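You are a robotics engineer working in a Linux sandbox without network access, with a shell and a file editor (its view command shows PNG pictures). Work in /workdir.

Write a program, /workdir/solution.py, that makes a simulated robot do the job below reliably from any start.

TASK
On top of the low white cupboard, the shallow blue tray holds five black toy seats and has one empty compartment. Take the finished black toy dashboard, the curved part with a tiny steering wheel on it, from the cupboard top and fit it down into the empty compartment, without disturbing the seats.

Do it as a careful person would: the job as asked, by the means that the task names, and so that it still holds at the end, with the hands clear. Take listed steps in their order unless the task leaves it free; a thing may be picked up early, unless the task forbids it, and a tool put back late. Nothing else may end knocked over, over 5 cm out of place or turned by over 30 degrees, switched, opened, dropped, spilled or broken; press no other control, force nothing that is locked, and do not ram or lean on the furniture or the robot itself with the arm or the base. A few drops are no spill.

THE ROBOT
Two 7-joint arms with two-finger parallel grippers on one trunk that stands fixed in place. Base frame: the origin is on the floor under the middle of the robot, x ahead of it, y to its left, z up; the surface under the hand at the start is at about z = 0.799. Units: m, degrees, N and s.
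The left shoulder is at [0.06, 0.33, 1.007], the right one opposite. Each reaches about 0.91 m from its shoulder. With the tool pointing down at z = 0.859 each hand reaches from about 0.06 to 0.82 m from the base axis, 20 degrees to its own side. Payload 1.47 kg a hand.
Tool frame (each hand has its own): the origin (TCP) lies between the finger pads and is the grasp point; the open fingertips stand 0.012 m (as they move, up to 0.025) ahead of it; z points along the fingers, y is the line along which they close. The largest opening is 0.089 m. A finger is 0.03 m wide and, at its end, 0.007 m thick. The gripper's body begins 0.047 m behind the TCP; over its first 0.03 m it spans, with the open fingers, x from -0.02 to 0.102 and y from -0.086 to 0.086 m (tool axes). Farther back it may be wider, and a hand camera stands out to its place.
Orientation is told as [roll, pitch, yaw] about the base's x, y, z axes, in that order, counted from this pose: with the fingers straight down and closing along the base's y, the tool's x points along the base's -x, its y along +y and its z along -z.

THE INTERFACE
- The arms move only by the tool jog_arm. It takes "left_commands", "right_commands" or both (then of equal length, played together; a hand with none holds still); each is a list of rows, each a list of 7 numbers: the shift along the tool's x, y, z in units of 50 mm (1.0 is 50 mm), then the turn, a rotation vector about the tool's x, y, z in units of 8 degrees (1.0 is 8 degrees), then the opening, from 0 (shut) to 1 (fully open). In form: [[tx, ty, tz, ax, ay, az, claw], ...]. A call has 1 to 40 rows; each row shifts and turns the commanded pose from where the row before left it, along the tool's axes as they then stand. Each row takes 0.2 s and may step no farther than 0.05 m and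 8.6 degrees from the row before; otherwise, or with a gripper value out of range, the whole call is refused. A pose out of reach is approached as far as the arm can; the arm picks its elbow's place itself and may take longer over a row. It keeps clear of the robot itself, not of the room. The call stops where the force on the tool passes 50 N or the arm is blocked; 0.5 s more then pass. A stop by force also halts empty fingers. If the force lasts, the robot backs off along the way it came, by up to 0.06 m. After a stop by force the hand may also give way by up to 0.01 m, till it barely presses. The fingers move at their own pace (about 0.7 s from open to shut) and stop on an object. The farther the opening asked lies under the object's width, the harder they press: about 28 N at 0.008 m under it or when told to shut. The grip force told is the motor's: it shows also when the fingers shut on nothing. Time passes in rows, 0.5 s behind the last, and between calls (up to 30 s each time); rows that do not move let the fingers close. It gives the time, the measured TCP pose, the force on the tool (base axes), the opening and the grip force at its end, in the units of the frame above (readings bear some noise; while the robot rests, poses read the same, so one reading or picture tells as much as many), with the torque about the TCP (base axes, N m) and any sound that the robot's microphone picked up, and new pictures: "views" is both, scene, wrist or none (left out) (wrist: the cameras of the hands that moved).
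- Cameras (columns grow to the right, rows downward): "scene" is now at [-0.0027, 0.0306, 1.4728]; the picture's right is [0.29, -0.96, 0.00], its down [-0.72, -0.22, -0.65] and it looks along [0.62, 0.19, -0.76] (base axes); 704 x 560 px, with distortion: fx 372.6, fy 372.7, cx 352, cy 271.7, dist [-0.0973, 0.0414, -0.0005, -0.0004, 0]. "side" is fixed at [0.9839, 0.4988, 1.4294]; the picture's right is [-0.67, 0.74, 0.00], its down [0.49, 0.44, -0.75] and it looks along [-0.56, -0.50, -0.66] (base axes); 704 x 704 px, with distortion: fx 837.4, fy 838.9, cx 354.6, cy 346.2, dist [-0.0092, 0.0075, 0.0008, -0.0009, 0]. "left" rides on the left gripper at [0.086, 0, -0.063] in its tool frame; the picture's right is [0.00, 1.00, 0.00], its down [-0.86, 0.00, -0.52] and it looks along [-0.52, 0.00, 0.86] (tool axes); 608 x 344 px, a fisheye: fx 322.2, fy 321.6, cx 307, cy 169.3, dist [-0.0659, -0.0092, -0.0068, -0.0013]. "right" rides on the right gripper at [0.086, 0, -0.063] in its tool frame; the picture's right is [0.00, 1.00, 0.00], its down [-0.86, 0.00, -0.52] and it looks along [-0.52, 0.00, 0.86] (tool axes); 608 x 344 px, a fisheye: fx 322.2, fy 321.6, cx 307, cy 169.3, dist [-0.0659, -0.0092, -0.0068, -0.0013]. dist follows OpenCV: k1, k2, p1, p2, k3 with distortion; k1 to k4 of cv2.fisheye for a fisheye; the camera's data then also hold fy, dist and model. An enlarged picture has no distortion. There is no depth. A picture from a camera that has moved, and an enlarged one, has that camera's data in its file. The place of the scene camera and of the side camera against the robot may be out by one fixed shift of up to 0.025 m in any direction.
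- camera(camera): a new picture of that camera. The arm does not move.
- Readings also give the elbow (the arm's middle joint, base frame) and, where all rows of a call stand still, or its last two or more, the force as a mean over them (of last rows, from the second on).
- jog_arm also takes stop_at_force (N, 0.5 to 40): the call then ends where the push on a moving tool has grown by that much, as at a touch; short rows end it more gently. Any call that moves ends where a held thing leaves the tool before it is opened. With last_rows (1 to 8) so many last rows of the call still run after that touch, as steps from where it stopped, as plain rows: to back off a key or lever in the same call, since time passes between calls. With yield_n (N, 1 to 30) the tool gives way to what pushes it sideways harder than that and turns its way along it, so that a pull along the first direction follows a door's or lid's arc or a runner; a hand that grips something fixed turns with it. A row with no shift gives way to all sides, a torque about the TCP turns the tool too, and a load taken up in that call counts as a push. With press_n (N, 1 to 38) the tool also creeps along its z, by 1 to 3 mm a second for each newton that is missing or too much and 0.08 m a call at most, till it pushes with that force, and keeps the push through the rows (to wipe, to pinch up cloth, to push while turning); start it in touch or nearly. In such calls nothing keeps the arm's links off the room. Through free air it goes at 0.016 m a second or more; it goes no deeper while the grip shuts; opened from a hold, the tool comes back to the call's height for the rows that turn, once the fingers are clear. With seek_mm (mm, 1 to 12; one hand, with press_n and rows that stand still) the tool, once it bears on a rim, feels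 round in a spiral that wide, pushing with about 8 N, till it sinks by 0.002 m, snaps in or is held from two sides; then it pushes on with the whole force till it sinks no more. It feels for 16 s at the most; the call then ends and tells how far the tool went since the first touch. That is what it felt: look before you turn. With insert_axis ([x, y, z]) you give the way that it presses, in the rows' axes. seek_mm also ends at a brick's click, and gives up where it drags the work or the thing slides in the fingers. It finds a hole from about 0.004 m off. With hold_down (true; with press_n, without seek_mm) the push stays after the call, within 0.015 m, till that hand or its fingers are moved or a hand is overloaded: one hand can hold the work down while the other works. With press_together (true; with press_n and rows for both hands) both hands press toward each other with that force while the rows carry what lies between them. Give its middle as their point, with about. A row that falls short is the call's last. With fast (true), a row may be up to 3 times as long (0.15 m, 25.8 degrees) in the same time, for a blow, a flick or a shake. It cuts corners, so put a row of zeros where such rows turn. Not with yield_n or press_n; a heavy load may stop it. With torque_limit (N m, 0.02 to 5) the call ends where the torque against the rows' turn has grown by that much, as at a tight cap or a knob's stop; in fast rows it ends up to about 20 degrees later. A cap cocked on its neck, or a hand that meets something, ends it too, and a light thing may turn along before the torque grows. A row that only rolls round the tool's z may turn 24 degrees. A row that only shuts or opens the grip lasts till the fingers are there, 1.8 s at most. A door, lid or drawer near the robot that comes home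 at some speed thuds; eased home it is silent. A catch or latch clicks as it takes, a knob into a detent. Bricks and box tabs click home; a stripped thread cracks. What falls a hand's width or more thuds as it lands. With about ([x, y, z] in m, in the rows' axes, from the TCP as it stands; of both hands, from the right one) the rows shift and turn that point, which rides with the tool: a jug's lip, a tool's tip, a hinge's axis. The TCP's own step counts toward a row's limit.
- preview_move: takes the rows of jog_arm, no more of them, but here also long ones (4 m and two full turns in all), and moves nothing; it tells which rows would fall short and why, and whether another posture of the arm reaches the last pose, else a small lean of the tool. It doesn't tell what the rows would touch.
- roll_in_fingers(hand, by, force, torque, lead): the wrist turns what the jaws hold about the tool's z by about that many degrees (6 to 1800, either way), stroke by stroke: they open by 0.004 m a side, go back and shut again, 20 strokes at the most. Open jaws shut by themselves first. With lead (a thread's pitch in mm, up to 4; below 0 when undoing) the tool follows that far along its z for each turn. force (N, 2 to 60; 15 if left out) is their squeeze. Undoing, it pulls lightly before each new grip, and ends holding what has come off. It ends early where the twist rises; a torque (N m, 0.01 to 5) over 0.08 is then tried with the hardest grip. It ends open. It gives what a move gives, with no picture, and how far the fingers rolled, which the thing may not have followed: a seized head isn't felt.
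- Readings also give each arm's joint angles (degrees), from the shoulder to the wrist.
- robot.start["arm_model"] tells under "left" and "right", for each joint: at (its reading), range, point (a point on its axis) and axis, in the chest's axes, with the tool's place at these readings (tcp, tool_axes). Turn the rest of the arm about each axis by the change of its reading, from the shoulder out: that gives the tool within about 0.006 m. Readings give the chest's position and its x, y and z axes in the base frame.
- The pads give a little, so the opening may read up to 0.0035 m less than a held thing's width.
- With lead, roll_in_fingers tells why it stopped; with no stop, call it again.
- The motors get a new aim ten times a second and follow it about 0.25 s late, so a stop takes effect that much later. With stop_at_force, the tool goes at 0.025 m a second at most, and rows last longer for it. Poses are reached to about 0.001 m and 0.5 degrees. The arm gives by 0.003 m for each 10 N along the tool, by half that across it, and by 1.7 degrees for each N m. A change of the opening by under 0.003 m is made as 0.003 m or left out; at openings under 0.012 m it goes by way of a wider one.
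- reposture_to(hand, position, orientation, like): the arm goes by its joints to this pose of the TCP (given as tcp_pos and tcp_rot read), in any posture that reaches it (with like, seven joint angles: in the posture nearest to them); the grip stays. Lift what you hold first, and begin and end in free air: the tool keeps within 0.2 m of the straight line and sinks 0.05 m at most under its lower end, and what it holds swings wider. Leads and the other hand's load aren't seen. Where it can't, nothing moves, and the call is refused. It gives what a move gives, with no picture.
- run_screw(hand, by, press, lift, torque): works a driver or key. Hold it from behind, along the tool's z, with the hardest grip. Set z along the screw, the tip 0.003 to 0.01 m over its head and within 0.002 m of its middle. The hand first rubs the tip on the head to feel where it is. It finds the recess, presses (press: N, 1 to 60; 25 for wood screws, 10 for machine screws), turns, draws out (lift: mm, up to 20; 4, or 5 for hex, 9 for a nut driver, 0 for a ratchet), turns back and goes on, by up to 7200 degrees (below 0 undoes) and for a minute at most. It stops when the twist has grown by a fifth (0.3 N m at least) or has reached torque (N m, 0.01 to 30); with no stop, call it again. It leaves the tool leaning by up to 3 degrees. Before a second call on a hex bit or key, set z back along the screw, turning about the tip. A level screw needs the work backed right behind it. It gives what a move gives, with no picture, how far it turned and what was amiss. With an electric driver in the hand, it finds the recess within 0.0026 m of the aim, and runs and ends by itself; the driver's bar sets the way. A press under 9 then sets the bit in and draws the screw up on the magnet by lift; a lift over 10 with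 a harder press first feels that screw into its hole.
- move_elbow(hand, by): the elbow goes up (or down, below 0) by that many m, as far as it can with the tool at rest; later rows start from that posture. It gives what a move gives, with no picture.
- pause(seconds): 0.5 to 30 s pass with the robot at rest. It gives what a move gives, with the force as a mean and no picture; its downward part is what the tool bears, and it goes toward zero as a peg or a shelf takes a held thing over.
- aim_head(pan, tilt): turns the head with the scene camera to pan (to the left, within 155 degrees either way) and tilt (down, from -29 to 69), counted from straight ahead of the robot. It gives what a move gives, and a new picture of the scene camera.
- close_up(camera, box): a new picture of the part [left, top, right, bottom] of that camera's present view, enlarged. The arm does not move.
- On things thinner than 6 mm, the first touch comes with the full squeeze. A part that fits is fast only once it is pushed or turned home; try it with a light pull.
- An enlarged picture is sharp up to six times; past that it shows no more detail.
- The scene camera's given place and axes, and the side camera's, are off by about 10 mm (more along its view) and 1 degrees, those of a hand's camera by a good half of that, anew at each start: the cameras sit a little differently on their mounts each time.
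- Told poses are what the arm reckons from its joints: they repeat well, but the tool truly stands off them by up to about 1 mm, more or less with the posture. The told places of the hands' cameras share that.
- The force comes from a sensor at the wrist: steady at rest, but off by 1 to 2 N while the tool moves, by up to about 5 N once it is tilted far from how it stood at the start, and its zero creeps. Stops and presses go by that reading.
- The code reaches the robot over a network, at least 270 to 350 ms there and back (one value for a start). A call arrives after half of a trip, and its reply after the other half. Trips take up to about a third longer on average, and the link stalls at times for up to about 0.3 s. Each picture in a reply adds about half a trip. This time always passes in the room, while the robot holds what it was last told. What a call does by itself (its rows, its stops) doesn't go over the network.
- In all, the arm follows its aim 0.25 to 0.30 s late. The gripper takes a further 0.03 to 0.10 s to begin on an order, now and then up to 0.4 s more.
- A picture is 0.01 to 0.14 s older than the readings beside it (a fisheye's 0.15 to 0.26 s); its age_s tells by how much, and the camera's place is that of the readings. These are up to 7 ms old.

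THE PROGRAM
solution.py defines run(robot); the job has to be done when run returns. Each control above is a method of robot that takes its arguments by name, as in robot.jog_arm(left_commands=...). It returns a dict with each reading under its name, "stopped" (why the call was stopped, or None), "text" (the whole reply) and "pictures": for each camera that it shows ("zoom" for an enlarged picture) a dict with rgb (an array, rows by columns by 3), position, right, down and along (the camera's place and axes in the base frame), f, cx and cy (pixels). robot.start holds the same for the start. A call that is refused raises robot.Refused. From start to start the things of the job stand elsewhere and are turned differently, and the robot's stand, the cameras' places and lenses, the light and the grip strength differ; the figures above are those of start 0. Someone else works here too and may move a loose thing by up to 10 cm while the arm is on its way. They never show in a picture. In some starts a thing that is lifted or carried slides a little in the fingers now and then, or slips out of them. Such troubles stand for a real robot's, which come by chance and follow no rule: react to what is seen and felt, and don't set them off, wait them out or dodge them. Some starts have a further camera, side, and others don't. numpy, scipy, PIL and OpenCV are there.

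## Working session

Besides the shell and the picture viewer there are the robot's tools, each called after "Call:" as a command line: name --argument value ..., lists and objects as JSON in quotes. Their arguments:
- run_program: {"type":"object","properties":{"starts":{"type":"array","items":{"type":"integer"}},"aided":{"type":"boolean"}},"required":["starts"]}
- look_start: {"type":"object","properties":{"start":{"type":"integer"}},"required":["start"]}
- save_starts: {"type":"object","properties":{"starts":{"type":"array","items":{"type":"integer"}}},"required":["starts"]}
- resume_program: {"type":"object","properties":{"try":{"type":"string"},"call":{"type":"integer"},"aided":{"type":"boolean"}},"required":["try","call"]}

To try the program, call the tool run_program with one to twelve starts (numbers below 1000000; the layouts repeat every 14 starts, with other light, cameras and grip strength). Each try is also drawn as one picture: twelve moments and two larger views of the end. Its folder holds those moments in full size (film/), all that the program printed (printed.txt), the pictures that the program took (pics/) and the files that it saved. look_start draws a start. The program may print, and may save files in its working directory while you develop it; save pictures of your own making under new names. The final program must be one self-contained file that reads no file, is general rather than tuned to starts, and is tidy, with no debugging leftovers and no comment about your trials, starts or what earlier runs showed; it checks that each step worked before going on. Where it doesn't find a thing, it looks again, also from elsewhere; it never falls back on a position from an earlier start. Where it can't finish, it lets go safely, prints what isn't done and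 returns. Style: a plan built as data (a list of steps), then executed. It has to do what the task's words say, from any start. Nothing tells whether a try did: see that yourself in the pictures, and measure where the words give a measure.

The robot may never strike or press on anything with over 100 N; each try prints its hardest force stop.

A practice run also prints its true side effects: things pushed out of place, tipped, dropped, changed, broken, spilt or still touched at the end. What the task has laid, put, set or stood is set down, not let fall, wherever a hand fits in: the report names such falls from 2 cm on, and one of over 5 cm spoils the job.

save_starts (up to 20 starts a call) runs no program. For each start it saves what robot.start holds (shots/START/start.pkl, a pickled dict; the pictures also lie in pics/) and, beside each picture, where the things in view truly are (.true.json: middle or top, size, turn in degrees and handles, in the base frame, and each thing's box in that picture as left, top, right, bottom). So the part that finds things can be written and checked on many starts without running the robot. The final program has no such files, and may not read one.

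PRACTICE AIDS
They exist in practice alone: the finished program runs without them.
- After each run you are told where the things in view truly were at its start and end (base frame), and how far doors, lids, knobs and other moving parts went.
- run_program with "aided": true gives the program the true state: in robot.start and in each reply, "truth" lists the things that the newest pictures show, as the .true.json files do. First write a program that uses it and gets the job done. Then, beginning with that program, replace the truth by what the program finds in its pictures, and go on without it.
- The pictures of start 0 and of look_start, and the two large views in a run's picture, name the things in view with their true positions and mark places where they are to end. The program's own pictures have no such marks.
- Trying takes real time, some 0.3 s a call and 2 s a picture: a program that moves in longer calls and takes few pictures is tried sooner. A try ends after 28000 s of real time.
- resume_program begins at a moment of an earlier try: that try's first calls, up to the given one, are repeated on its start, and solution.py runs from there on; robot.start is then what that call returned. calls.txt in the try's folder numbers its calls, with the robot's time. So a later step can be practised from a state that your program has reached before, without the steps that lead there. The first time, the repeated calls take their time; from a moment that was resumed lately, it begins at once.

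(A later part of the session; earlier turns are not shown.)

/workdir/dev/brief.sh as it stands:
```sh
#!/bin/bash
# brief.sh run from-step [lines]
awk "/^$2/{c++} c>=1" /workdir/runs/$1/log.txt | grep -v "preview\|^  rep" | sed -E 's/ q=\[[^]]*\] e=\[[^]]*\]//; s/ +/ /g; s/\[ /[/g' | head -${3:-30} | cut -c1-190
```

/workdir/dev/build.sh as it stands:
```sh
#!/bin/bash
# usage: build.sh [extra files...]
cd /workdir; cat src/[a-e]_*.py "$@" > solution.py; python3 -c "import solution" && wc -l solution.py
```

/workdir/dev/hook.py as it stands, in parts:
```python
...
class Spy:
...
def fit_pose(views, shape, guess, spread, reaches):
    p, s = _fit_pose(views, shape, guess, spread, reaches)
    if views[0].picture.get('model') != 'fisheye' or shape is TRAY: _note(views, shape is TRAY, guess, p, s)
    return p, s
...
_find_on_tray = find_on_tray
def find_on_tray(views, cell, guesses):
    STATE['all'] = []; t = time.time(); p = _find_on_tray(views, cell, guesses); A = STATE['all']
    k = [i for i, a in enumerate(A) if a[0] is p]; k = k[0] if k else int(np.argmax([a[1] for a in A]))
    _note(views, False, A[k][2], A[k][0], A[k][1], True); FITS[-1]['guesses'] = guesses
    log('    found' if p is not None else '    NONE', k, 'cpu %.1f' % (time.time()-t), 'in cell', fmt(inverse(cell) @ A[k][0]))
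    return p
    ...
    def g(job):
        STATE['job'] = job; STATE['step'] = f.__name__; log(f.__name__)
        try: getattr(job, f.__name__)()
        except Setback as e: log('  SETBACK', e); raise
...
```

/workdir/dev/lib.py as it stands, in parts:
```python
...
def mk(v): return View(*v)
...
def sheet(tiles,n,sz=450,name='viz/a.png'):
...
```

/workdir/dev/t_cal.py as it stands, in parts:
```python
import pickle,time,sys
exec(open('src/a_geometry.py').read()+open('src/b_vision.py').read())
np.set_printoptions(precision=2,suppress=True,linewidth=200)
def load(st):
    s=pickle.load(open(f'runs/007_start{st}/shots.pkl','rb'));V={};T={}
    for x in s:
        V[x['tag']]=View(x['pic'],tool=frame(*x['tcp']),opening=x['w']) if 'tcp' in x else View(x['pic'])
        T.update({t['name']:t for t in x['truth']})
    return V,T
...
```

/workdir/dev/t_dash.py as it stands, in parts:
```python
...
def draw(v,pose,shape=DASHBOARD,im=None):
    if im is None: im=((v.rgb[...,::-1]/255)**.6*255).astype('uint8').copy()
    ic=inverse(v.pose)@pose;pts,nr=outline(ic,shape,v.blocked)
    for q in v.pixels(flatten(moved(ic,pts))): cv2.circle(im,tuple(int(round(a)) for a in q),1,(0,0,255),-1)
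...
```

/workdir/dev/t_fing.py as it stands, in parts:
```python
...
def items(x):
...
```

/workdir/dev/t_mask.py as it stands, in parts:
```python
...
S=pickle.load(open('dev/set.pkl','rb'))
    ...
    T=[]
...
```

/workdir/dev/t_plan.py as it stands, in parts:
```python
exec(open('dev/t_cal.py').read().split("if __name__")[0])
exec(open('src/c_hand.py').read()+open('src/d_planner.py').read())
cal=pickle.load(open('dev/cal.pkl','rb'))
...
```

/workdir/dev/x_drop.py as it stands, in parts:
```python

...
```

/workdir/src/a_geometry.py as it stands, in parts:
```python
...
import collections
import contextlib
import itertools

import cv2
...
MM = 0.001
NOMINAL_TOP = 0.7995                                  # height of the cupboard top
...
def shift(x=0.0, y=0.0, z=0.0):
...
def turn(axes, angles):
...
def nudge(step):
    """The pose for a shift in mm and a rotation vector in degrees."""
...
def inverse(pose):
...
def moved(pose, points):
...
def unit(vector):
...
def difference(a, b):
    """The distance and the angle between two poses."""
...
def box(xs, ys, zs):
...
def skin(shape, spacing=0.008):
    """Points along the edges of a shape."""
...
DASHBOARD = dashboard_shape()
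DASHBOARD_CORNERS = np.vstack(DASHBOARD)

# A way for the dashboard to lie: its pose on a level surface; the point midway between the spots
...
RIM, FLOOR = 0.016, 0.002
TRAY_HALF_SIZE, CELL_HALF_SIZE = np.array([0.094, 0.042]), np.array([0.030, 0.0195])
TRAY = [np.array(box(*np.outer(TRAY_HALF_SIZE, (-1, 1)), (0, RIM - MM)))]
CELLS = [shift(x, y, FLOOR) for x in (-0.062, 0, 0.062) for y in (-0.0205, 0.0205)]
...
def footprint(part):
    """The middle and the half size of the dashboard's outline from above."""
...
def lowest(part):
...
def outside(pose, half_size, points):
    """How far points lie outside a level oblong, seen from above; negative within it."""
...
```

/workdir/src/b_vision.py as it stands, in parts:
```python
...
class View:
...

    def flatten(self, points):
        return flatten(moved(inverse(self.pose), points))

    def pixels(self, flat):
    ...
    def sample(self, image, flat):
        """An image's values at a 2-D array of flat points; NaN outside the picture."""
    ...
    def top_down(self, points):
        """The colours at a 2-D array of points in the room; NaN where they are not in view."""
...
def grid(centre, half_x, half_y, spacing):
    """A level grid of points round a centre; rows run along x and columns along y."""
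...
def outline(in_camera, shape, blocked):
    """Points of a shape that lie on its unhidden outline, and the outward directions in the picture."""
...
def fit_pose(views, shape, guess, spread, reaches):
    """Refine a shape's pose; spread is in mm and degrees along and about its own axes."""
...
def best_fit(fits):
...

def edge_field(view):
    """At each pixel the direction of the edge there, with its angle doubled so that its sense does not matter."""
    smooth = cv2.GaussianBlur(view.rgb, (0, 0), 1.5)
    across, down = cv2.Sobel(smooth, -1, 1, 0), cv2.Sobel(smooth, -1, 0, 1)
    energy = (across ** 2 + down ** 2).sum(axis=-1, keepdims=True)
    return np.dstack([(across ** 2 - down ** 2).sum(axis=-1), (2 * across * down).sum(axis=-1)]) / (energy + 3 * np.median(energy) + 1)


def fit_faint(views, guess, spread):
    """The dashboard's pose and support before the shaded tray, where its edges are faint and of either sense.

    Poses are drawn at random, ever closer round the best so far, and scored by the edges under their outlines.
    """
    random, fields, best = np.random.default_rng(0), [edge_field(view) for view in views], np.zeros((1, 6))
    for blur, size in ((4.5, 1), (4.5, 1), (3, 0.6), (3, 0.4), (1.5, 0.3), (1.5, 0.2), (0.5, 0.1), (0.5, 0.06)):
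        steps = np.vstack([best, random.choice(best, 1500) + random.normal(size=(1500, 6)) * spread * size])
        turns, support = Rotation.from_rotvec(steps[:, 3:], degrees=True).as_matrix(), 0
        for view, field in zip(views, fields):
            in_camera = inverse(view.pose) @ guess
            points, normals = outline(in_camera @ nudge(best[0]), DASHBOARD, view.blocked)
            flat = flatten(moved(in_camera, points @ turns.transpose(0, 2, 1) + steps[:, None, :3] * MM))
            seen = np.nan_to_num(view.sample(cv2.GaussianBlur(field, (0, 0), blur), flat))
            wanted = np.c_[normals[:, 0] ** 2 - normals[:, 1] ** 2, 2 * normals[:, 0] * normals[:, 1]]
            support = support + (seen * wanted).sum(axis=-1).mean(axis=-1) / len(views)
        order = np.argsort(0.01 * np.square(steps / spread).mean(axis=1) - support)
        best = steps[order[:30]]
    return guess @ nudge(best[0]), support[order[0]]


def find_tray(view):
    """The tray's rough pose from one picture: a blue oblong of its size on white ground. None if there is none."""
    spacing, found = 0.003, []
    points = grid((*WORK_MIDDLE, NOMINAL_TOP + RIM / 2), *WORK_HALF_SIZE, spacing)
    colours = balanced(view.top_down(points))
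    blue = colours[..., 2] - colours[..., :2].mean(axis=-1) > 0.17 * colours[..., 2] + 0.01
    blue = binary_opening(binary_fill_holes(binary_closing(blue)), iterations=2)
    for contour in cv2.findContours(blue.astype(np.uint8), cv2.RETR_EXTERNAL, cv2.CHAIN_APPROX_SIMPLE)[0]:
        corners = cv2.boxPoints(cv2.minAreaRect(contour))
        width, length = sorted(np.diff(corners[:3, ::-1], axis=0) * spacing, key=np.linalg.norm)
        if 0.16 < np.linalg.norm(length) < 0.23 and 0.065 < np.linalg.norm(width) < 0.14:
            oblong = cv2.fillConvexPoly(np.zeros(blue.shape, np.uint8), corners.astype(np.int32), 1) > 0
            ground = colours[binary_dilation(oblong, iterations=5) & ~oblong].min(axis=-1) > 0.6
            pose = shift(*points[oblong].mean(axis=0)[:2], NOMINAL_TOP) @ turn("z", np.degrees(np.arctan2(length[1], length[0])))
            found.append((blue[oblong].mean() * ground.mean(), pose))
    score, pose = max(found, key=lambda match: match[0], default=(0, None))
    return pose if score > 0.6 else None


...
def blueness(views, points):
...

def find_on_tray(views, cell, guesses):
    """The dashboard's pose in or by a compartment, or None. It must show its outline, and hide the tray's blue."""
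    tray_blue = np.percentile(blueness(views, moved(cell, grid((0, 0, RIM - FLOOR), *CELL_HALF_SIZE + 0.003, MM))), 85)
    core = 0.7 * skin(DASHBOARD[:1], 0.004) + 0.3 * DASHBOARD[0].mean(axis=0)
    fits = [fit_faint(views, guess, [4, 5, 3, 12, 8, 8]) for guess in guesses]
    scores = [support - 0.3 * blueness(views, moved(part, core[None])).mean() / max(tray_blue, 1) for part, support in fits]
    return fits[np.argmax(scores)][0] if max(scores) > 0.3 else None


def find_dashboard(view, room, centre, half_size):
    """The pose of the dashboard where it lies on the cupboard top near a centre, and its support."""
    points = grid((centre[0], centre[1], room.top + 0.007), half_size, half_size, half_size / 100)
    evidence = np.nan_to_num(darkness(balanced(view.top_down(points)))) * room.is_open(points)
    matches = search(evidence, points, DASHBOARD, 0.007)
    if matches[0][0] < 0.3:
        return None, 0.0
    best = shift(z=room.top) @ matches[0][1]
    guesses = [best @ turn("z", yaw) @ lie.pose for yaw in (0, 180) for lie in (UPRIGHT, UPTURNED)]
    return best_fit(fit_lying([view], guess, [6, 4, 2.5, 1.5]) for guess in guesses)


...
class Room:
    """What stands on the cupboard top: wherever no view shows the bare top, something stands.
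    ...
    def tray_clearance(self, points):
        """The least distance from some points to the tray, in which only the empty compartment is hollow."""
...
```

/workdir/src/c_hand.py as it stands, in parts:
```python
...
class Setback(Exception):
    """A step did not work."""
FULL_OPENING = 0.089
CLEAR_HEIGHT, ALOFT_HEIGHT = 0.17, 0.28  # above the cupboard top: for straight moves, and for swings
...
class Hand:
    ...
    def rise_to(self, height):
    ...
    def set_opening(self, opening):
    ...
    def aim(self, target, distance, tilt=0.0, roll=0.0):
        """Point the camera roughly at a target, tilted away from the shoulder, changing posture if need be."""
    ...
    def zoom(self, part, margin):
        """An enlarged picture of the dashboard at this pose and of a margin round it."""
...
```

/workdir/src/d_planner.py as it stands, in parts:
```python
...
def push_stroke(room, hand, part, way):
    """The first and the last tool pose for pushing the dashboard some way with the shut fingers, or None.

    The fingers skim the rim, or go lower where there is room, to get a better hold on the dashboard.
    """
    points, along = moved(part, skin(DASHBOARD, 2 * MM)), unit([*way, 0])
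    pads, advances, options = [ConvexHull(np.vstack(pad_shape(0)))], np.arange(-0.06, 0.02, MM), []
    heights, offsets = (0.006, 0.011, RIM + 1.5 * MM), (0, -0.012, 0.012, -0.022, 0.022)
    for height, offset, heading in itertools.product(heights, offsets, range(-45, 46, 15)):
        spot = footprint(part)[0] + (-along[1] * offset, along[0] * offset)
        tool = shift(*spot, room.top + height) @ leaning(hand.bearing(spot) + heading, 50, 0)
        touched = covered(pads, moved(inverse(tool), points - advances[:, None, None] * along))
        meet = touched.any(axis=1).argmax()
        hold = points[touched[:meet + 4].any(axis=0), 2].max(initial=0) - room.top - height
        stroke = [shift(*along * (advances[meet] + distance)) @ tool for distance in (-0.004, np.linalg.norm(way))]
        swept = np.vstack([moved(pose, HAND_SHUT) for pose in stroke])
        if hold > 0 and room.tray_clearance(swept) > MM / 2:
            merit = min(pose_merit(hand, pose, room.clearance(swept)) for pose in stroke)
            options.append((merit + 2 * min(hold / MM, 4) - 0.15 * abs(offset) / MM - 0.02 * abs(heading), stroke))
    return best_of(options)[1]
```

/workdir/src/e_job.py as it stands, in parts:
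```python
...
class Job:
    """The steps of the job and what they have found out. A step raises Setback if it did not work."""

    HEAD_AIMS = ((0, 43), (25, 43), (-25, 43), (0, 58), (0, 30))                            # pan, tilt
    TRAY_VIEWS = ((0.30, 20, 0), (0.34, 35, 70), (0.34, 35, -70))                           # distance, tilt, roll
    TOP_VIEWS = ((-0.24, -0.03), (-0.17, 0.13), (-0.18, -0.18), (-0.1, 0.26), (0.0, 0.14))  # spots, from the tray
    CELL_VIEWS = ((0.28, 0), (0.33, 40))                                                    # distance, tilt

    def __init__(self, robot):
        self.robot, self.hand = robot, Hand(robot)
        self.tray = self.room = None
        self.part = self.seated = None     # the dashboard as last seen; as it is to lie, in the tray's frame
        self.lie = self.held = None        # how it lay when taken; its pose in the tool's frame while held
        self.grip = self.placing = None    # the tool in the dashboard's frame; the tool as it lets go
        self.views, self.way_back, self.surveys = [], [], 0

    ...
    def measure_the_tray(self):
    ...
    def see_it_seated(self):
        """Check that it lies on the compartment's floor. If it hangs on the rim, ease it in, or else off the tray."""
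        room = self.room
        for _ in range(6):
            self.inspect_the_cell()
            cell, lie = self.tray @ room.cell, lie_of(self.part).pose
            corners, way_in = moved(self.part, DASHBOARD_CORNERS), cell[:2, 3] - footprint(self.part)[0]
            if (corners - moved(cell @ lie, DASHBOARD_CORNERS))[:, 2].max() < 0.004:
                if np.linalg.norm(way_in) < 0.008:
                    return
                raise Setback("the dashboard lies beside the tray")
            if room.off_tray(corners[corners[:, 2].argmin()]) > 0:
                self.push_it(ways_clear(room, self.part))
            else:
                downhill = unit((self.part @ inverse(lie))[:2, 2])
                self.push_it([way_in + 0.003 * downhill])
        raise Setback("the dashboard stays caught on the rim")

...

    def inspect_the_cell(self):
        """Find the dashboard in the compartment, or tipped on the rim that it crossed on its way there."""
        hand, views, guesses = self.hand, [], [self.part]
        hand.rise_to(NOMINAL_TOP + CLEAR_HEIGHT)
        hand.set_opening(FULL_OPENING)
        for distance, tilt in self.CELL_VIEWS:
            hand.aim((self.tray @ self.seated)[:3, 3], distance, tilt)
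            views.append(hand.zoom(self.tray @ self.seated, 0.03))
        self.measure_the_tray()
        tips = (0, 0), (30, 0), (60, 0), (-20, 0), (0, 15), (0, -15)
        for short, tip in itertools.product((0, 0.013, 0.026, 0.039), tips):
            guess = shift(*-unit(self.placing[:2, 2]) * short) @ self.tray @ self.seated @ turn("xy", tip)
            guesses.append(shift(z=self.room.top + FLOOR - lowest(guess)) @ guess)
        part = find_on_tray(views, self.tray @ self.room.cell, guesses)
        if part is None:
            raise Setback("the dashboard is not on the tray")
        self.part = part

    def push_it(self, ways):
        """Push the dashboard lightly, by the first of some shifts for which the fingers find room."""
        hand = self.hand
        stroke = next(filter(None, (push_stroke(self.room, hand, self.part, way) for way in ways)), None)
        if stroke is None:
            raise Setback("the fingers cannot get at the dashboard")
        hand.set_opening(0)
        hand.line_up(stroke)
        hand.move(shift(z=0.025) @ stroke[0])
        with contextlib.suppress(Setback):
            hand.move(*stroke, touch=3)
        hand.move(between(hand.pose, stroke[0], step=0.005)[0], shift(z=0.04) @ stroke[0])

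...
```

```bash
cd /workdir; cat > dev/t_sel.py <<'E'
import sys; __name__='x'
exec(open('dev/t_mask.py').read())
core=0.7*skin(DASHBOARD[:1],0.004)+0.3*DASHBOARD[0].mean(axis=0)
SK=skin(DASHBOARD,.002)
def feats(d,vs,p):
    cell=d['tray']@d['cell']
    tb=np.percentile(blueness(vs,moved(cell,grid((0,0,RIM-FLOOR),*CELL_HALF_SIZE+0.003,MM))),85)
    blue=blueness(vs,moved(p,core[None])).mean()/max(tb,1)
    white=np.mean([np.nan_to_num(v.top_down(moved(p,core[None]))[...,0],nan=255)>0.7*np.percentile(v.rgb[...,0],90) for v in vs])
    P=moved(p,SK); off=outside(d['tray'],TRAY_HALF_SIZE,P); inc=-outside(cell,CELL_HALF_SIZE,P); z=P[:,2]-d['tray'][2,3]
    pen=max(-z.min(),-np.max([off,inc,z-RIM],axis=0).min(),(FLOOR-z)[inc>0].max(initial=0))
    wall=np.mean((off<0)&(inc<0)&(z<RIM-.002))
    c=moved(p,[.002,.003,.005]); tilt=np.degrees(np.arccos((p[:3,:3]@[0,-.9135,.4067])[2]))
    return blue,white,pen*1e3,wall,np.linalg.norm(c[:2]-d['truth'][0][:2])*1e3,tilt-d['truth'][2],z.min()*1e3
out={}
for name in sys.argv[1:]:
    R=pickle.load(open(f'dev/var_{name}.pkl','rb')); out[name]={}
    for k,r in R.items():
        d=S[k]; vs=[mk(v) for v in d['views']]
        for v,p in zip(vs,r['poses']): v.pose=p
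        out[name][k]=np.array([(s,*feats(d,vs,p)) for p,s in r['fits']])
pickle.dump(out,open('dev/feats.pkl','wb'))
E
python3 dev/t_sel.py plain mask; cat > dev/t_sel2.py <<'E'
import pickle,numpy as np,sys
O=pickle.load(open('dev/feats.pkl','rb'))
def good(A): return (A[:,5]<5)&(abs(A[:,6])<10)
for name,R in O.items():
    print(name,'no good fit:',[k for k,A in R.items() if not good(A).any()])
    for lab,f in dict(s=lambda A:A[:,0],blue=lambda A:A[:,0]-.3*A[:,1],bw=lambda A:A[:,0]-.3*A[:,1]-.5*A[:,2],bwp=lambda A:A[:,0]-.3*A[:,1]-.5*A[:,2]-.02*np.maximum(A[:,3]-1,0),wp=lambda A:A[:,0]-.5*A[:,2]-.02*np.maximum(A[:,3]-1,0),b2wp=lambda A:A[:,0]-.15*A[:,1]-.5*A[:,2]-.02*np.maximum(A[:,3]-1,0)).items():
        M=[];bad=[];ts=[];fs=[]
        for k,A in R.items():
            s=f(A);g=good(A); close=(A[:,5]<7)&(abs(A[:,6])<16)
            if g.any():
                m=s[g].max()-s[~close].max(initial=-1);M.append(m);ts.append(s[g].max())
                if m<0: bad.append(k)
            elif A[:,5].min()>20: fs.append(s.max())
        print('  ',lab,'bad',bad,'margins',np.round(np.sort(M)[:6],2),'true min',np.round(np.sort(ts)[:4],2),'neg',np.round(fs,2))
E
python3 dev/t_sel2.py
```

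```text
plain no good fit: [3, 4, 5, 6, 27, 44, 59, 74, 101]
   s bad [] margins [0.03 0.06 0.09 0.09 0.1  0.11] true min [0.49 0.49 0.49 0.5 ] neg [0.45 0.45 0.4  0.43]
   blue bad [7] margins [-0.01  0.03  0.08  0.09  0.11  0.11] true min [0.33 0.36 0.37 0.38] neg [0.24 0.23 0.18 0.32]
   bw bad [] margins [0.03 0.08 0.1  0.11 0.11 0.11] true min [0.33 0.36 0.37 0.38] neg [0.24 0.22 0.18 0.23]
   bwp bad [] margins [0.04 0.07 0.1  0.11 0.11 0.13] true min [0.33 0.36 0.37 0.37] neg [0.19 0.12 0.08 0.1 ]
   wp bad [] margins [0.04 0.06 0.1  0.11 0.11 0.11] true min [0.49 0.49 0.49 0.49] neg [0.4  0.33 0.31 0.29]
   b2wp bad [] margins [0.04 0.07 0.1  0.11 0.11 0.13] true min [0.41 0.42 0.44 0.45] neg [0.3  0.23 0.19 0.2 ]
mask no good fit: [3, 4, 5, 6, 27, 44, 59, 74, 101]
   s bad [] margins [0.06 0.09 0.09 0.1  0.1  0.1 ] true min [0.42 0.45 0.46 0.46] neg [0.33 0.31 0.21 0.33]
   blue bad [7] margins [-0.13  0.05  0.07  0.09  0.09  0.1 ] true min [0.29 0.3  0.31 0.32] neg [0.16 0.12 0.12 0.29]
   bw bad [] margins [0.05 0.09 0.09 0.1  0.1  0.1 ] true min [0.29 0.3  0.31 0.32] neg [ 0.1   0.09 -0.02  0.13]
   bwp bad [] margins [0.08 0.1  0.1  0.13 0.13 0.15] true min [0.29 0.3  0.31 0.32] neg [ 0.03  0.09 -0.05  0.05]
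   wp bad [] margins [0.08 0.1  0.11 0.12 0.12 0.13] true min [0.42 0.45 0.46 0.46] neg [0.24 0.31 0.19 0.26]
   b2wp bad [] margins [0.08 0.1  0.1  0.13 0.13 0.14] true min [0.35 0.38 0.39 0.39] neg [0.14 0.2  0.07 0.15]
```

```bash
cd /workdir; cat > dev/t_sel3.py <<'E'
import sys; __name__='x'
exec(open('dev/t_mask.py').read())
O=pickle.load(open('dev/feats.pkl','rb'))['plain']; R=pickle.load(open('dev/var_plain.pkl','rb')); T=[]
for k in (3,4,5,6,27,154):
    A=O[k]; s=A[:,0]-.3*A[:,1]-.5*A[:,2]-.02*np.maximum(A[:,3]-1,0); i=s.argmax(); print(k,s[i].round(2),A[i].round(2))
    for v,p in zip(S[k]['views'],R[k]['poses']):
        v=mk(v); v.pose=p; T.append((draw(v,R[k]['fits'][i][0],gamma=.5),str(k)))
sheet(T,4,380)
E
python3 dev/t_sel3.py
```

```text
3 0.48 [ 0.65  0.36  0.    4.01  0.02  6.5  -0.83  0.48]
4 0.48 [ 0.66  0.36  0.    4.31  0.02  5.08 -2.44 -0.38]
5 0.57 [0.62 0.14 0.   0.88 0.01 5.46 1.38 1.12]
6 0.45 [0.51 0.18 0.   0.48 0.   6.3  0.33 1.68]
27 0.14 [  0.25   0.28   0.     2.27   0.03   7.33 -25.6    6.57]
154 0.52 [0.6  0.29 0.   0.74 0.   4.73 1.37 1.26]
```

View /workdir/viz/a.png

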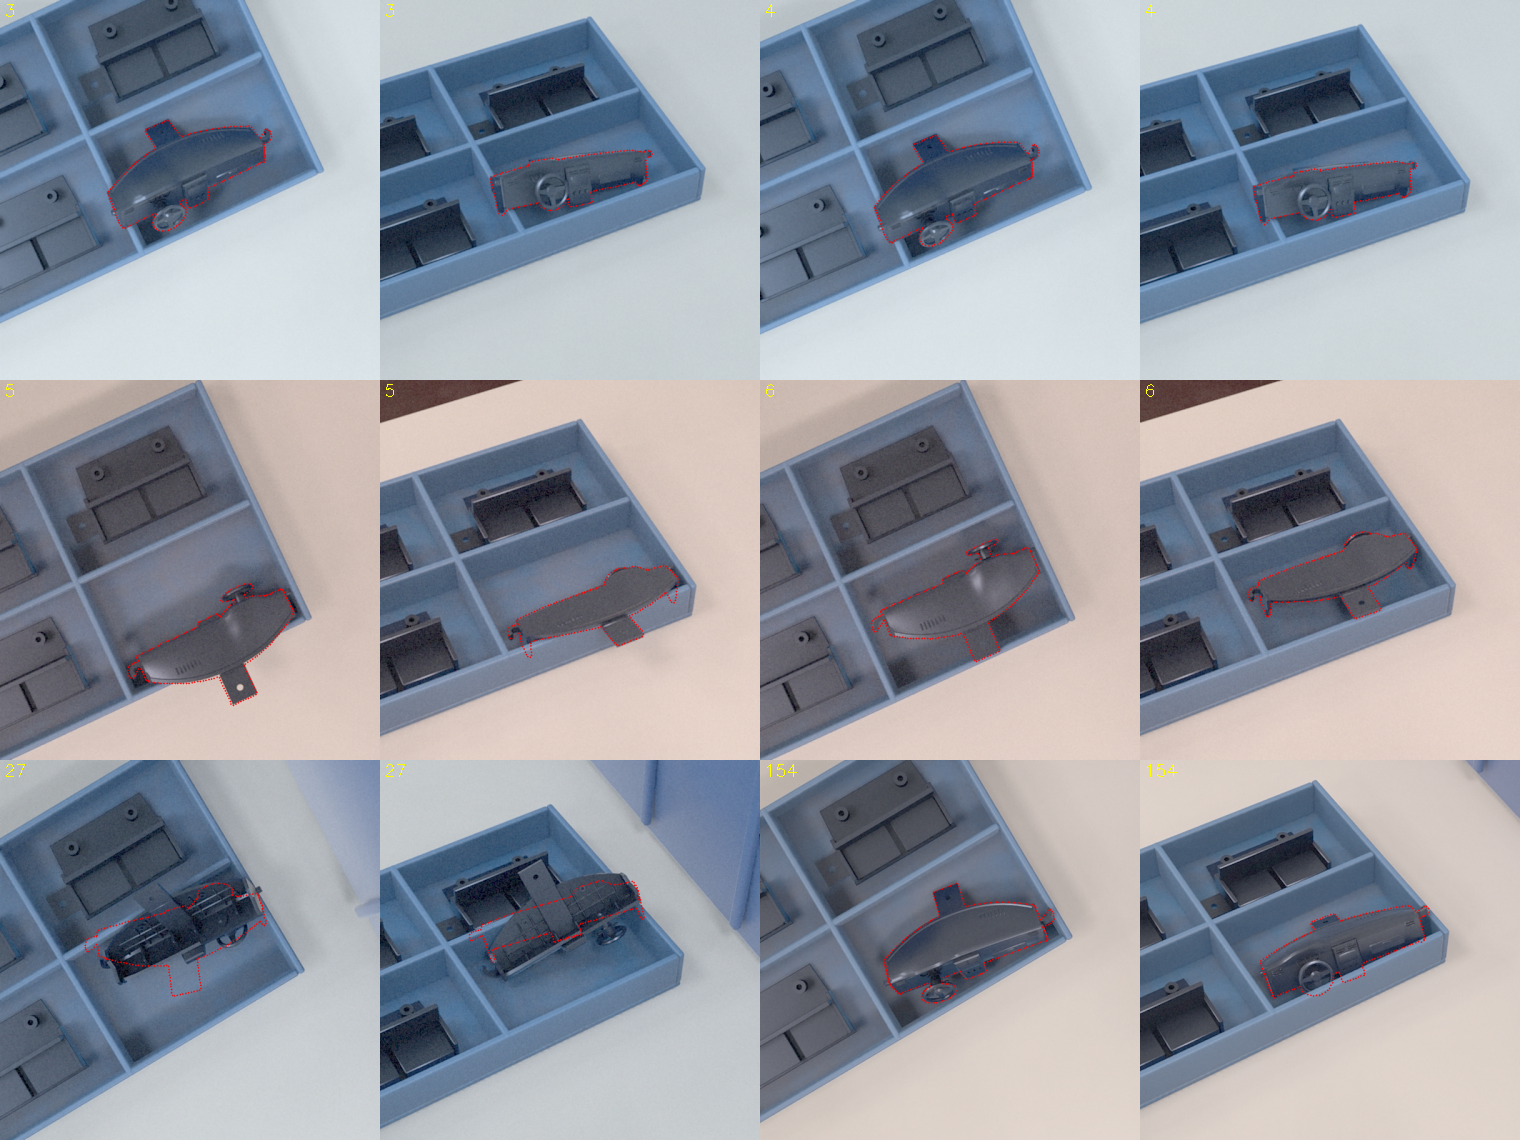

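```bash
cd /workdir; cat > dev/t_sel4.py <<'E'
import sys; __name__='x'
exec(open('dev/t_mask.py').read())
O=pickle.load(open('dev/feats.pkl','rb'))['plain']; R=pickle.load(open('dev/var_plain.pkl','rb')); L=[]
for k,A in O.items():
    s=A[:,0]-.3*A[:,1]-.5*A[:,2]-.02*np.maximum(A[:,3]-1,0); i=s.argmax()
    if s[i]<.26: continue
    p=R[k]['fits'][i][0]; cell=S[k]['tray']@S[k]['cell']
    dz=(moved(p,DASHBOARD_CORNERS)-moved(cell,DASHBOARD_CORNERS))[:,2]*1e3
    if dz.max()<12: L.append((S[k]['truth'][2],k,round(dz.max(),1),round(np.ptp(dz),1),round(np.degrees(np.arccos(p[2,2])),1)))
print(*[tuple(float(x) for x in l) for l in sorted(L)],sep=' ')
E
python3 dev/t_sel4.py
```

```text
(49.0, 17.0, 9.4, 10.1, 17.7) (51.0, 16.0, 8.1, 7.7, 13.0) (55.0, 0.0, 10.6, 14.7, 18.1) (55.0, 1.0, 10.4, 14.1, 19.3) (55.0, 2.0, 11.0, 13.6, 16.4) (55.0, 3.0, 10.3, 13.4, 17.3) (55.0, 4.0, 10.2, 13.9, 18.7) (56.0, 18.0, 9.7, 12.1, 14.5) (56.0, 35.0, 9.7, 11.9, 14.9) (60.0, 26.0, 6.2, 7.8, 8.9) (60.0, 154.0, 6.2, 7.8, 8.9) (66.0, 12.0, -2.0, 0.9, 1.3) (66.0, 13.0, 0.2, 1.2, 1.8) (66.0, 15.0, -0.2, 0.3, 0.3) (66.0, 19.0, -0.4, 0.4, 0.5) (66.0, 24.0, -2.0, 1.2, 1.4) (66.0, 25.0, -0.3, 0.8, 0.9) (66.0, 29.0, -2.8, 0.4, 0.6) (66.0, 36.0, 0.8, 2.0, 2.0) (66.0, 38.0, -0.1, 0.4, 0.6) (66.0, 149.0, 0.3, 2.0, 3.0) (66.0, 150.0, -0.3, 1.1, 1.6) (66.0, 151.0, 0.4, 1.7, 2.8) (66.0, 153.0, -0.1, 0.1, 0.1) (66.0, 155.0, 0.0, 0.5, 0.8) (66.0, 156.0, -0.1, 1.0, 1.4) (66.0, 157.0, -0.2, 0.4, 0.4) (66.0, 158.0, -0.2, 1.0, 1.6) (66.0, 159.0, 0.0, 0.8, 1.1)
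```

```bash
cd /workdir; python3 - <<'E'
import re
p='src/b_vision.py'; s=open(p).read()
old=s[s.index('def edge_field(view):'):s.index('def find_tray(view):')]
new='''def fit_faint(views, guess, spread):
    """The dashboard's pose and support before the shaded tray, where its edges are faint and of either sense.

    Poses are drawn at random, ever closer round the best so far, and scored by the edges under their outlines.
    """
    random, best = np.random.default_rng(0), np.zeros((1, 6))
    for blur, size in ((4.5, 1), (4.5, 1), (3, 0.6), (3, 0.4), (1.5, 0.3), (1.5, 0.2), (0.5, 0.1), (0.5, 0.06)):
        steps = np.vstack([best, random.choice(best, 1000) + random.normal(size=(1000, 6)) * spread * size])
        turns, support = Rotation.from_rotvec(steps[:, 3:], degrees=True).as_matrix(), 0
        for view in views:
            in_camera = inverse(view.pose) @ guess
            points, normals = outline(in_camera @ nudge(best[0]), DASHBOARD, view.blocked)
            flat = flatten(moved(in_camera, points @ turns.transpose(0, 2, 1) + steps[:, None, :3] * MM))
            seen = np.nan_to_num(view.sample(cv2.GaussianBlur(view.edges, (0, 0), blur), flat))
            wanted = np.c_[normals[:, 0] ** 2 - normals[:, 1] ** 2, 2 * normals[:, 0] * normals[:, 1]]
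            support = support + (seen * wanted).sum(axis=-1).mean(axis=-1) / len(views)
        order = np.argsort(0.01 * np.square(steps / spread).mean(axis=1) - support)
        best = steps[order[:25]]
    return guess @ nudge(best[0]), support[order[0]]


'''
s=s.replace(old,new)
s=s.replace('''    def flatten(self, points):
        return flatten(moved''','''    @functools.cached_property
    def edges(self):
        """At each pixel the direction of the edge there, with its angle doubled so that its sense does not matter."""
        smooth = cv2.GaussianBlur(self.rgb, (0, 0), 1.5)
        across, down = cv2.Sobel(smooth, -1, 1, 0), cv2.Sobel(smooth, -1, 0, 1)
        doubled = np.dstack([(across ** 2 - down ** 2).sum(axis=-1), (2 * across * down).sum(axis=-1)])
        energy = (across ** 2 + down ** 2).sum(axis=-1, keepdims=True)
        return doubled / (energy + 3 * np.median(energy) + 1)

    def flatten(self, points):
        return flatten(moved''')
old=s[s.index('def find_on_tray('):s.index('def find_dashboard(')]
new='''def find_on_tray(views, room, guesses):
    """The dashboard's pose in or by the empty compartment, or None.

    It must show its outline, hide both the tray's blue and the top's white, and sink into neither.
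    """
    for view in views:
        seen = fit_pose([view], TRAY, room.tray, [4, 4, 0.001, 0.001, 0.001, 1], [5, 3, 1.5])[0]
        view.pose = room.tray @ inverse(seen) @ view.pose
    mouth = moved(room.tray @ room.cell, grid((0, 0, RIM - FLOOR), *CELL_HALF_SIZE + 0.003, MM))
    tray_blue = max(np.percentile(blueness(views, mouth), 85), 1)
    core = 0.7 * skin(DASHBOARD[:1], 0.004)[None] + 0.3 * DASHBOARD[0].mean(axis=0)

    def score(part, support):
        blue = blueness(views, moved(part, core)).mean() / tray_blue
        white = np.mean([view.top_down(moved(part, core))[..., 0] > 0.7 * np.percentile(view.rgb[..., 0], 90) for view in views])
        sunk = -min(room.tray_clearance(moved(part, DASHBOARD_SKIN)) + MM, lowest(part) - room.top + MM, 0)
        return support - 0.3 * blue - 0.5 * white - 0.02 * sunk / MM

    fits = [fit_faint(views, guess, [4, 5, 3, 12, 8, 8]) for guess in guesses]
    part, merit = best_fit((part, score(part, support)) for part, support in fits)
    return part if merit > 0.26 else None


'''
s=s.replace(old,new); open(p,'w').write(s)
p='src/a_geometry.py'; s=open(p).read()
s=s.replace('import contextlib\n','import contextlib\nimport functools\n').replace('DASHBOARD_CORNERS = np.vstack(DASHBOARD)\n','DASHBOARD_CORNERS, DASHBOARD_SKIN = np.vstack(DASHBOARD), skin(DASHBOARD, 2 * MM)\n'); open(p,'w').write(s)
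p='src/d_planner.py'; s=open(p).read()
s=s.replace('skin(DASHBOARD, 2 * MM)','DASHBOARD_SKIN'); open(p,'w').write(s)
p='src/e_job.py'; s=open(p).read()
old=s[s.index('    def inspect_the_cell('):s.index('    def push_it(')]
new='''    def inspect_the_cell(self):
        """Find the dashboard in the compartment or tipped on a rim. A second look, from elsewhere, tries more poses."""
        hand = self.hand
        hand.rise_to(NOMINAL_TOP + CLEAR_HEIGHT)
        hand.set_opening(FULL_OPENING)
        for cameras, shortfalls, tips in self.CELL_LOOKS:
            views, guesses = [], [self.part]
            for camera in cameras:
                hand.aim((self.tray @ self.seated)[:3, 3], *camera)
                views.append(hand.zoom(self.tray @ self.seated, 0.03))
            self.measure_the_tray()
            for short, tip in itertools.product(shortfalls, tips):
                guess = shift(*-unit(self.placing[:2, 2]) * short) @ self.tray @ self.seated @ turn("xy", tip)
                guesses.append(shift(z=self.room.top + FLOOR - lowest(guess)) @ guess)
            part = find_on_tray(views, self.room, guesses)
            if part is not None:
                self.part = part
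                return
        raise Setback("the dashboard is not on the tray")

'''
s=s.replace(old,new)
s=s.replace('''    CELL_VIEWS = ((0.28, 0), (0.33, 40))                                                    # distance, tilt
''','''    CELL_LOOKS = (  # the views; how far short of the compartment the dashboard may lie; how it may be tipped
        (((0.28, 0, 0), (0.33, 40, 0)), (0, 0.013, 0.026, 0.039), ((0, 0), (30, 0), (60, 0), (-20, 0), (0, 15), (0, -15))),
        (((0.28, 10, 40), (0.33, 30, -40)), (-0.013, 0, 0.013, 0.026), [(roll, 0) for roll in range(0, 360, 30)]),
    )
''').replace('[:, 2].max() < 0.004:','[:, 2].max() < 0.0035:')
open(p,'w').write(s)
p='dev/hook.py'; s=open(p).read()
s=s.replace('def find_on_tray(views, cell, guesses):','def find_on_tray(views, room, guesses):\n    cell = room.tray @ room.cell').replace('_find_on_tray(views, cell, guesses)','_find_on_tray(views, room, guesses)')
s=s.replace("    if views[0].picture.get('model') != 'fisheye' or shape is TRAY:","    if (views[0].picture.get('model') != 'fisheye') != (shape is TRAY):")
open(p,'w').write(s)
E
cat > dev/t_wide.py <<'E'
exec(open('dev/pics.py').read()); cv2.setNumThreads(1)
S=pickle.load(open('dev/set.pkl','rb'))
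for k in map(int,sys.argv[1:]):
    d=S[k]; room=Room.__new__(Room); room.tray,room.cell,room.top=d['tray'],d['cell'],d['tray'][2,3]
    cell=d['tray']@d['cell']; g0=inverse(cell)@d['guess0']
    yaw=np.degrees(np.arctan2(g0[1,0],g0[0,0])); p=turn('z',yaw); p=shift(*-footprint(p)[0])@p
    G=[]
    for short,tip in itertools.product(*Job.CELL_LOOKS[1][1:]):
        g=shift(y=short)@p@turn('xy',tip); G.append(cell@shift(z=-lowest(g))@g)
    t=time.time(); p=find_on_tray([mk(v) for v in d['views']],room,G)
    print(k,'cpu %.0f'%(time.time()-t),None if p is None else ((moved(p,[.002,.003,.005])-d['truth'][0])*1e3,np.degrees(np.arccos((p[:3,:3]@[0,-.9135,.4067])[2])).round(),d['truth'][2]))
E
export OMP_NUM_THREADS=1 OPENBLAS_NUM_THREADS=1; python3 dev/t_wide.py 27 44 74 154 & python3 dev/t_wide.py 59 101 135 7; wait
```

```text
27 cpu 28 (array([-1.68, -1.83, -2.67]), np.float64(140.0), 142)
44 cpu 28 None
74 cpu 29 None
154 cpu 26 (array([-0.84,  4.61,  1.34]), np.float64(62.0), 60)
59 cpu 27 (array([  42.23, -229.79,   14.98]), np.float64(24.0), 66)
101 cpu 31 (array([ 81.52, -53.13,  14.33]), np.float64(26.0), 66)
135 cpu 29 None
7 cpu 29 (array([ 1.53,  2.13, -1.51]), np.float64(99.0), 97)
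```

```bash
cd /workdir; cat >> dev/t_wide.py <<'E'
    if p is not None: print('   ',LAST[0].round(2),(inverse(cell)@p)[:3,3]*1e3,Rotation.from_matrix((inverse(cell)@p)[:3,:3]).as_euler('xyz',degrees=True),'lowest',(lowest(p)-room.top)*1e3,'clear',room.tray_clearance(moved(p,DASHBOARD_SKIN))*1e3)
E
sed -i 's/^S=pickle/LAST=[0]\n_bf=best_fit\ndef best_fit(x):\n    r=_bf(x); LAST[0]=r[1]; return r\nS=pickle/' dev/t_wide.py
export OMP_NUM_THREADS=1 OPENBLAS_NUM_THREADS=1; python3 dev/t_wide.py 27 78 93 116 & python3 dev/t_wide.py 59 101 120 140; wait
```

```text
59 cpu 26 (array([  42.23, -229.79,   14.98]), np.float64(24.0), 66)
    0.28 [-3.14  6.11 17.16] [-75.41 -22.47  -0.88] lowest -0.6627094631973529 clear 0.439807220436475
101 cpu 31 (array([ 81.52, -53.13,  14.33]), np.float64(26.0), 66)
    0.29 [-2.69  6.84 17.92] [-79.46 -22.2    0.07] lowest -0.29954497835793514 clear 0.007784167799909647
120 cpu 28 None
140 cpu 27 None
27 cpu 28 (array([-1.68, -1.83, -2.67]), np.float64(140.0), 142)
    0.54 [-3.52 -6.5  18.21] [151.25  16.57  -4.15] lowest 0.8084554617517892 clear -0.35848257596958477
78 cpu 29 None
93 cpu 30 None
116 cpu 27 None
```

```bash
cd /workdir; python3 - <<'E'
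p='src/b_vision.py'; s=open(p).read()
s=s.replace('''def find_on_tray(views, room, guesses):''','''def discount_tray(view, tray):
    """Bring an enlarged view into line with the tray, and blank the edges that the tray accounts for."""
    seen = fit_pose([view], TRAY, tray, [4, 4, 0.001, 0.001, 0.001, 1], [5, 3, 1.5])[0]
    view.pose = tray @ inverse(seen) @ view.pose
    thickness = int(0.0012 * view.picture["f"] / difference(view.pose, tray)[0]) + 1
    hollow = box(*np.outer(CELL_HALF_SIZE, (-1, 1)), (0, RIM - FLOOR))
    for corners in TRAY + [moved(cell, hollow) for cell in CELLS]:
        for a, b in itertools.combinations(corners, 2):
            if np.count_nonzero(a - b) == 1:
                cv2.line(view.edges, *view.pixels(view.flatten(moved(tray, [a, b]))).round().astype(int).tolist(), 0, thickness)


def find_on_tray(views, room, guesses):''')
s=s.replace('''        seen = fit_pose([view], TRAY, room.tray, [4, 4, 0.001, 0.001, 0.001, 1], [5, 3, 1.5])[0]
        view.pose = room.tray @ inverse(seen) @ view.pose
''','''        discount_tray(view, room.tray)
''').replace('merit > 0.26','merit > 0.21')
open(p,'w').write(s)
E
sed -i 's/    if p is not None: print/    print(LAST[0].round(2),end=" ")\n    if 0: print/' dev/t_wide.py
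export OMP_NUM_THREADS=1 OPENBLAS_NUM_THREADS=1; python3 dev/t_wide.py 27 78 44 74 154 155 156 157 > /tmp/a & python3 dev/t_wide.py 59 101 120 140 158 159 149 151 >/tmp/b; wait; cat /tmp/a /tmp/b
```

```text
27 cpu 27 (array([-1.81, -1.81, -2.37]), np.float64(141.0), 142)
0.4 78 cpu 25 None
0.11 44 cpu 23 None
0.18 74 cpu 21 None
0.07 154 cpu 19 (array([-0.84,  4.62,  1.27]), np.float64(62.0), 60)
0.45 155 cpu 18 (array([-1.67, -0.69,  0.78]), np.float64(66.0), 66)
0.4 156 cpu 19 (array([ 0.03, -0.4 ,  1.39]), np.float64(66.0), 66)
0.37 157 cpu 18 (array([ 0.23, -0.98,  0.21]), np.float64(67.0), 66)
0.32 59 cpu 26 None
0.12 101 cpu 25 None
0.16 120 cpu 22 None
0.13 140 cpu 21 None
0.08 158 cpu 19 (array([1.59, 0.32, 0.74]), np.float64(65.0), 66)
0.29 159 cpu 19 (array([ 0.26, -0.27,  0.75]), np.float64(66.0), 66)
0.32 149 cpu 19 (array([2.27, 0.16, 0.31]), np.float64(66.0), 66)
0.35 151 cpu 19 (array([2.03, 0.01, 1.05]), np.float64(67.0), 66)
0.36 
```

```bash
cd /workdir; sed -i 's/merit > 0.21/merit > 0.23/' src/b_vision.py; dev/build.sh dev/hook.py; python3 -c "import solution"; ls dev/cases | wc -l
```

```text
1185 solution.py
29
```

Call:
run_program --starts '[44]' --aided true

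```text
start 44: the program ran to its end; ended at 95 s after 51 calls; force stops 0; side effects: none; picture: runs/020_start44/film.png
truly, at the start (base frame, m): finished toy dashboard middle [0.533, 0.043, 0.804], turned -55.0 degrees; front right cell of the blue packing tray top [0.689, -0.037, 0.802], turned -90.0 degrees; parts bin middle [0.69, -0.2, 0.862], turned -93.0 degrees; yellow weighing dish middle [0.6, 0.285, 0.81], turned -86.0 degrees; toy rear seat middle [0.69, 0.029, 0.809], turned -90.0 degrees; toy rear seat middle [0.731, -0.033, 0.809], turned -90.0 degrees; blue packing tray middle [0.71, 0.025, 0.808], turned -90.0 degrees
truly, at the end (base frame, m): finished toy dashboard middle [0.689, -0.04, 0.806], turned -104.0 degrees; front right cell of the blue packing tray top [0.689, -0.037, 0.802], turned -90.0 degrees; toy rear seat middle [0.69, 0.029, 0.809], turned -90.0 degrees; toy rear seat middle [0.69, 0.091, 0.809], turned -90.0 degrees; blue packing tray middle [0.71, 0.025, 0.808], turned -90.0 degrees; toy rear seat middle [0.731, 0.029, 0.809], turned -90.0 degrees; toy rear seat middle [0.731, 0.091, 0.809], turned -90.0 degrees; toy rear seat middle [0.731, -0.033, 0.809], turned -90.0 degrees; yellow weighing dish middle [0.6, 0.285, 0.81], turned -86.0 degrees; parts bin middle [0.69, -0.2, 0.862], turned -93.0 degrees
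truly, parts that move: right supply cupboard door turns from 0 (shut) to 108 (open) degrees: 0 at the start, 0 to 0 on the way, 0 at the end; left supply cupboard door turns from 0 (shut) to 108 (open) degrees: 0 at the start, 0 to 0 on the way, 0 at the end
Done: the dashboard lies in the compartment.
```

```bash
cd /workdir; dev/brief.sh 020_start44 carry_it 40 | cut -c1-150; rm dev/cases/drop_*; dev/build.sh dev/hook.py dev/x_drop.py; grep -n "" runs/019_start44/calls.txt | sed -n 30,48p | cut -c1-100
```

```text
carry_it
 jog t=62.4 n=11 [619. -18.4 856. ] w=55.3 g=20.6 F=[0.0, 0.1, -0.2] 
 fit part s=0.94 [622.5 -17.2 825.9] [0.7 0. -102.3] d=[-0.1 -0.3 -0.8] [0.7 0.1 1.1] ([0.626, -0.023, 0.828], -103.0, 67)
measure_the_tray
 fit tray s=0.97 [709.3 28.1 801.3] [-0. -0. 90.5] d=[0.5 -0.1 0.8] [-0. -0. 0.1] 
fit_it_in
 jog t=67.2 n=4 [681.9 -33.6 850.1] w=55.3 g=20.8 F=[0.0, 0.2, -0.2] 
 fit tray s=0.95 [709.1 27.3 801.4] [-0. 0. 90.4] d=[-0.8 0.2 0.1] [-0. 0. -0.1] 
 fit faint s=0.64 [685.5 -32.6 819.7] [1.6 -0. -103.3] d=[0. 0.1 -0.6] [1.5 -0.1 0.2] ([0.689, -0.038, 0.822], -104.0, 67)
 off placing [4.3 -0.1 -4.7] [-0. 0.1 0.1] in cell [0.9 -0.4] depth -2.2
 jog t=70.0 n=4 [681.5 -34.6 843.7] w=55.3 g=21.0 F=[-0.1, 0.4, -0.3] 
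 fit faint s=0.63 [685.2 -33.7 813.3] [1.6 -0.1 -103.4] d=[0. 0.1 -0.6] [1.5 -0.2 0.1] ([0.689, -0.039, 0.816], -104.0, 67)
 off placing [-0.1 0.2 0.1] [0.1 0.1 0. ] in cell [-0.2 -0. ] depth 4.3
 jog t=72.5 n=3 [681.4 -34.6 843.7] w=61.5 g=0.1 F=[0.0, 0.3, -0.5] 
 jog t=74.2 n=4 [681.3 -34.4 883. ] w=61.5 g=0.0 F=[0.3, 0.2, -0.2] 
see_it_seated
 jog t=75.8 n=4 [681.4 -34.6 970.3] w=61.5 g=0.2 F=[0.2, 0.3, -0.4] 
 jog t=77.7 n=3 [681.4 -34.7 970.3] w=88.4 g=0.0 F=[0.1, 0.4, -0.4] 
 jog t=79.3 n=4 [648.9 -13.6 984.6] w=88.4 g=0.1 F=[0.2, 0.3, -0.3] 
 jog t=82.1 n=7 [529. 57.5 954.5] w=88.4 g=0.1 F=[0.3, 0.2, -0.1] 
 fit tray s=0.99 [709.5 29.5 801.3] [-0. 0. 90.7] d=[2.2 -0.3 -0.1] [-0. 0. 0.2] 
 fit faint s=0.54 [686. -32. 803.] [0.7 -0.7 -103.7] d=[0.5 0.5 0.5] [0.7 -0.7 -0.4] ([0.689, -0.04, 0.806], -104.0, 66)
 found 1 cpu 8.5 in cell [0.8 3.7 -0.3] [0.7 -0.7 165.6]
withdraw
 jog t=92.8 n=2 [528.5 57.4 969.4] w=88.4 g=0.0 F=[-0.2, 0.2, -0.4] 
 jog t=94.4 n=4 [528.9 57. 1079.1] w=88.4 g=0.0 F=[0.1, 0.3, -0.2] 
1205 solution.py
30:30 59.5 s jog_arm
31:31 61.1 s jog_arm
32:32 61.4 s close_up
33:33 64.8 s jog_arm
34:34 65.1 s close_up
35:35 65.6 s camera
36:36 69.3 s jog_arm
37:37 71.0 s jog_arm
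38:38 72.6 s jog_arm
39:39 74.5 s jog_arm
40:40 76.1 s jog_arm
41:41 76.4 s close_up
42:42 79.1 s jog_arm
43:43 79.4 s close_up
44:44 79.8 s camera
45:45 99.9 s jog_arm
46:46 102.3 s jog_arm
47:47 102.6 s camera
48:48 104.5 s jog_arm
```

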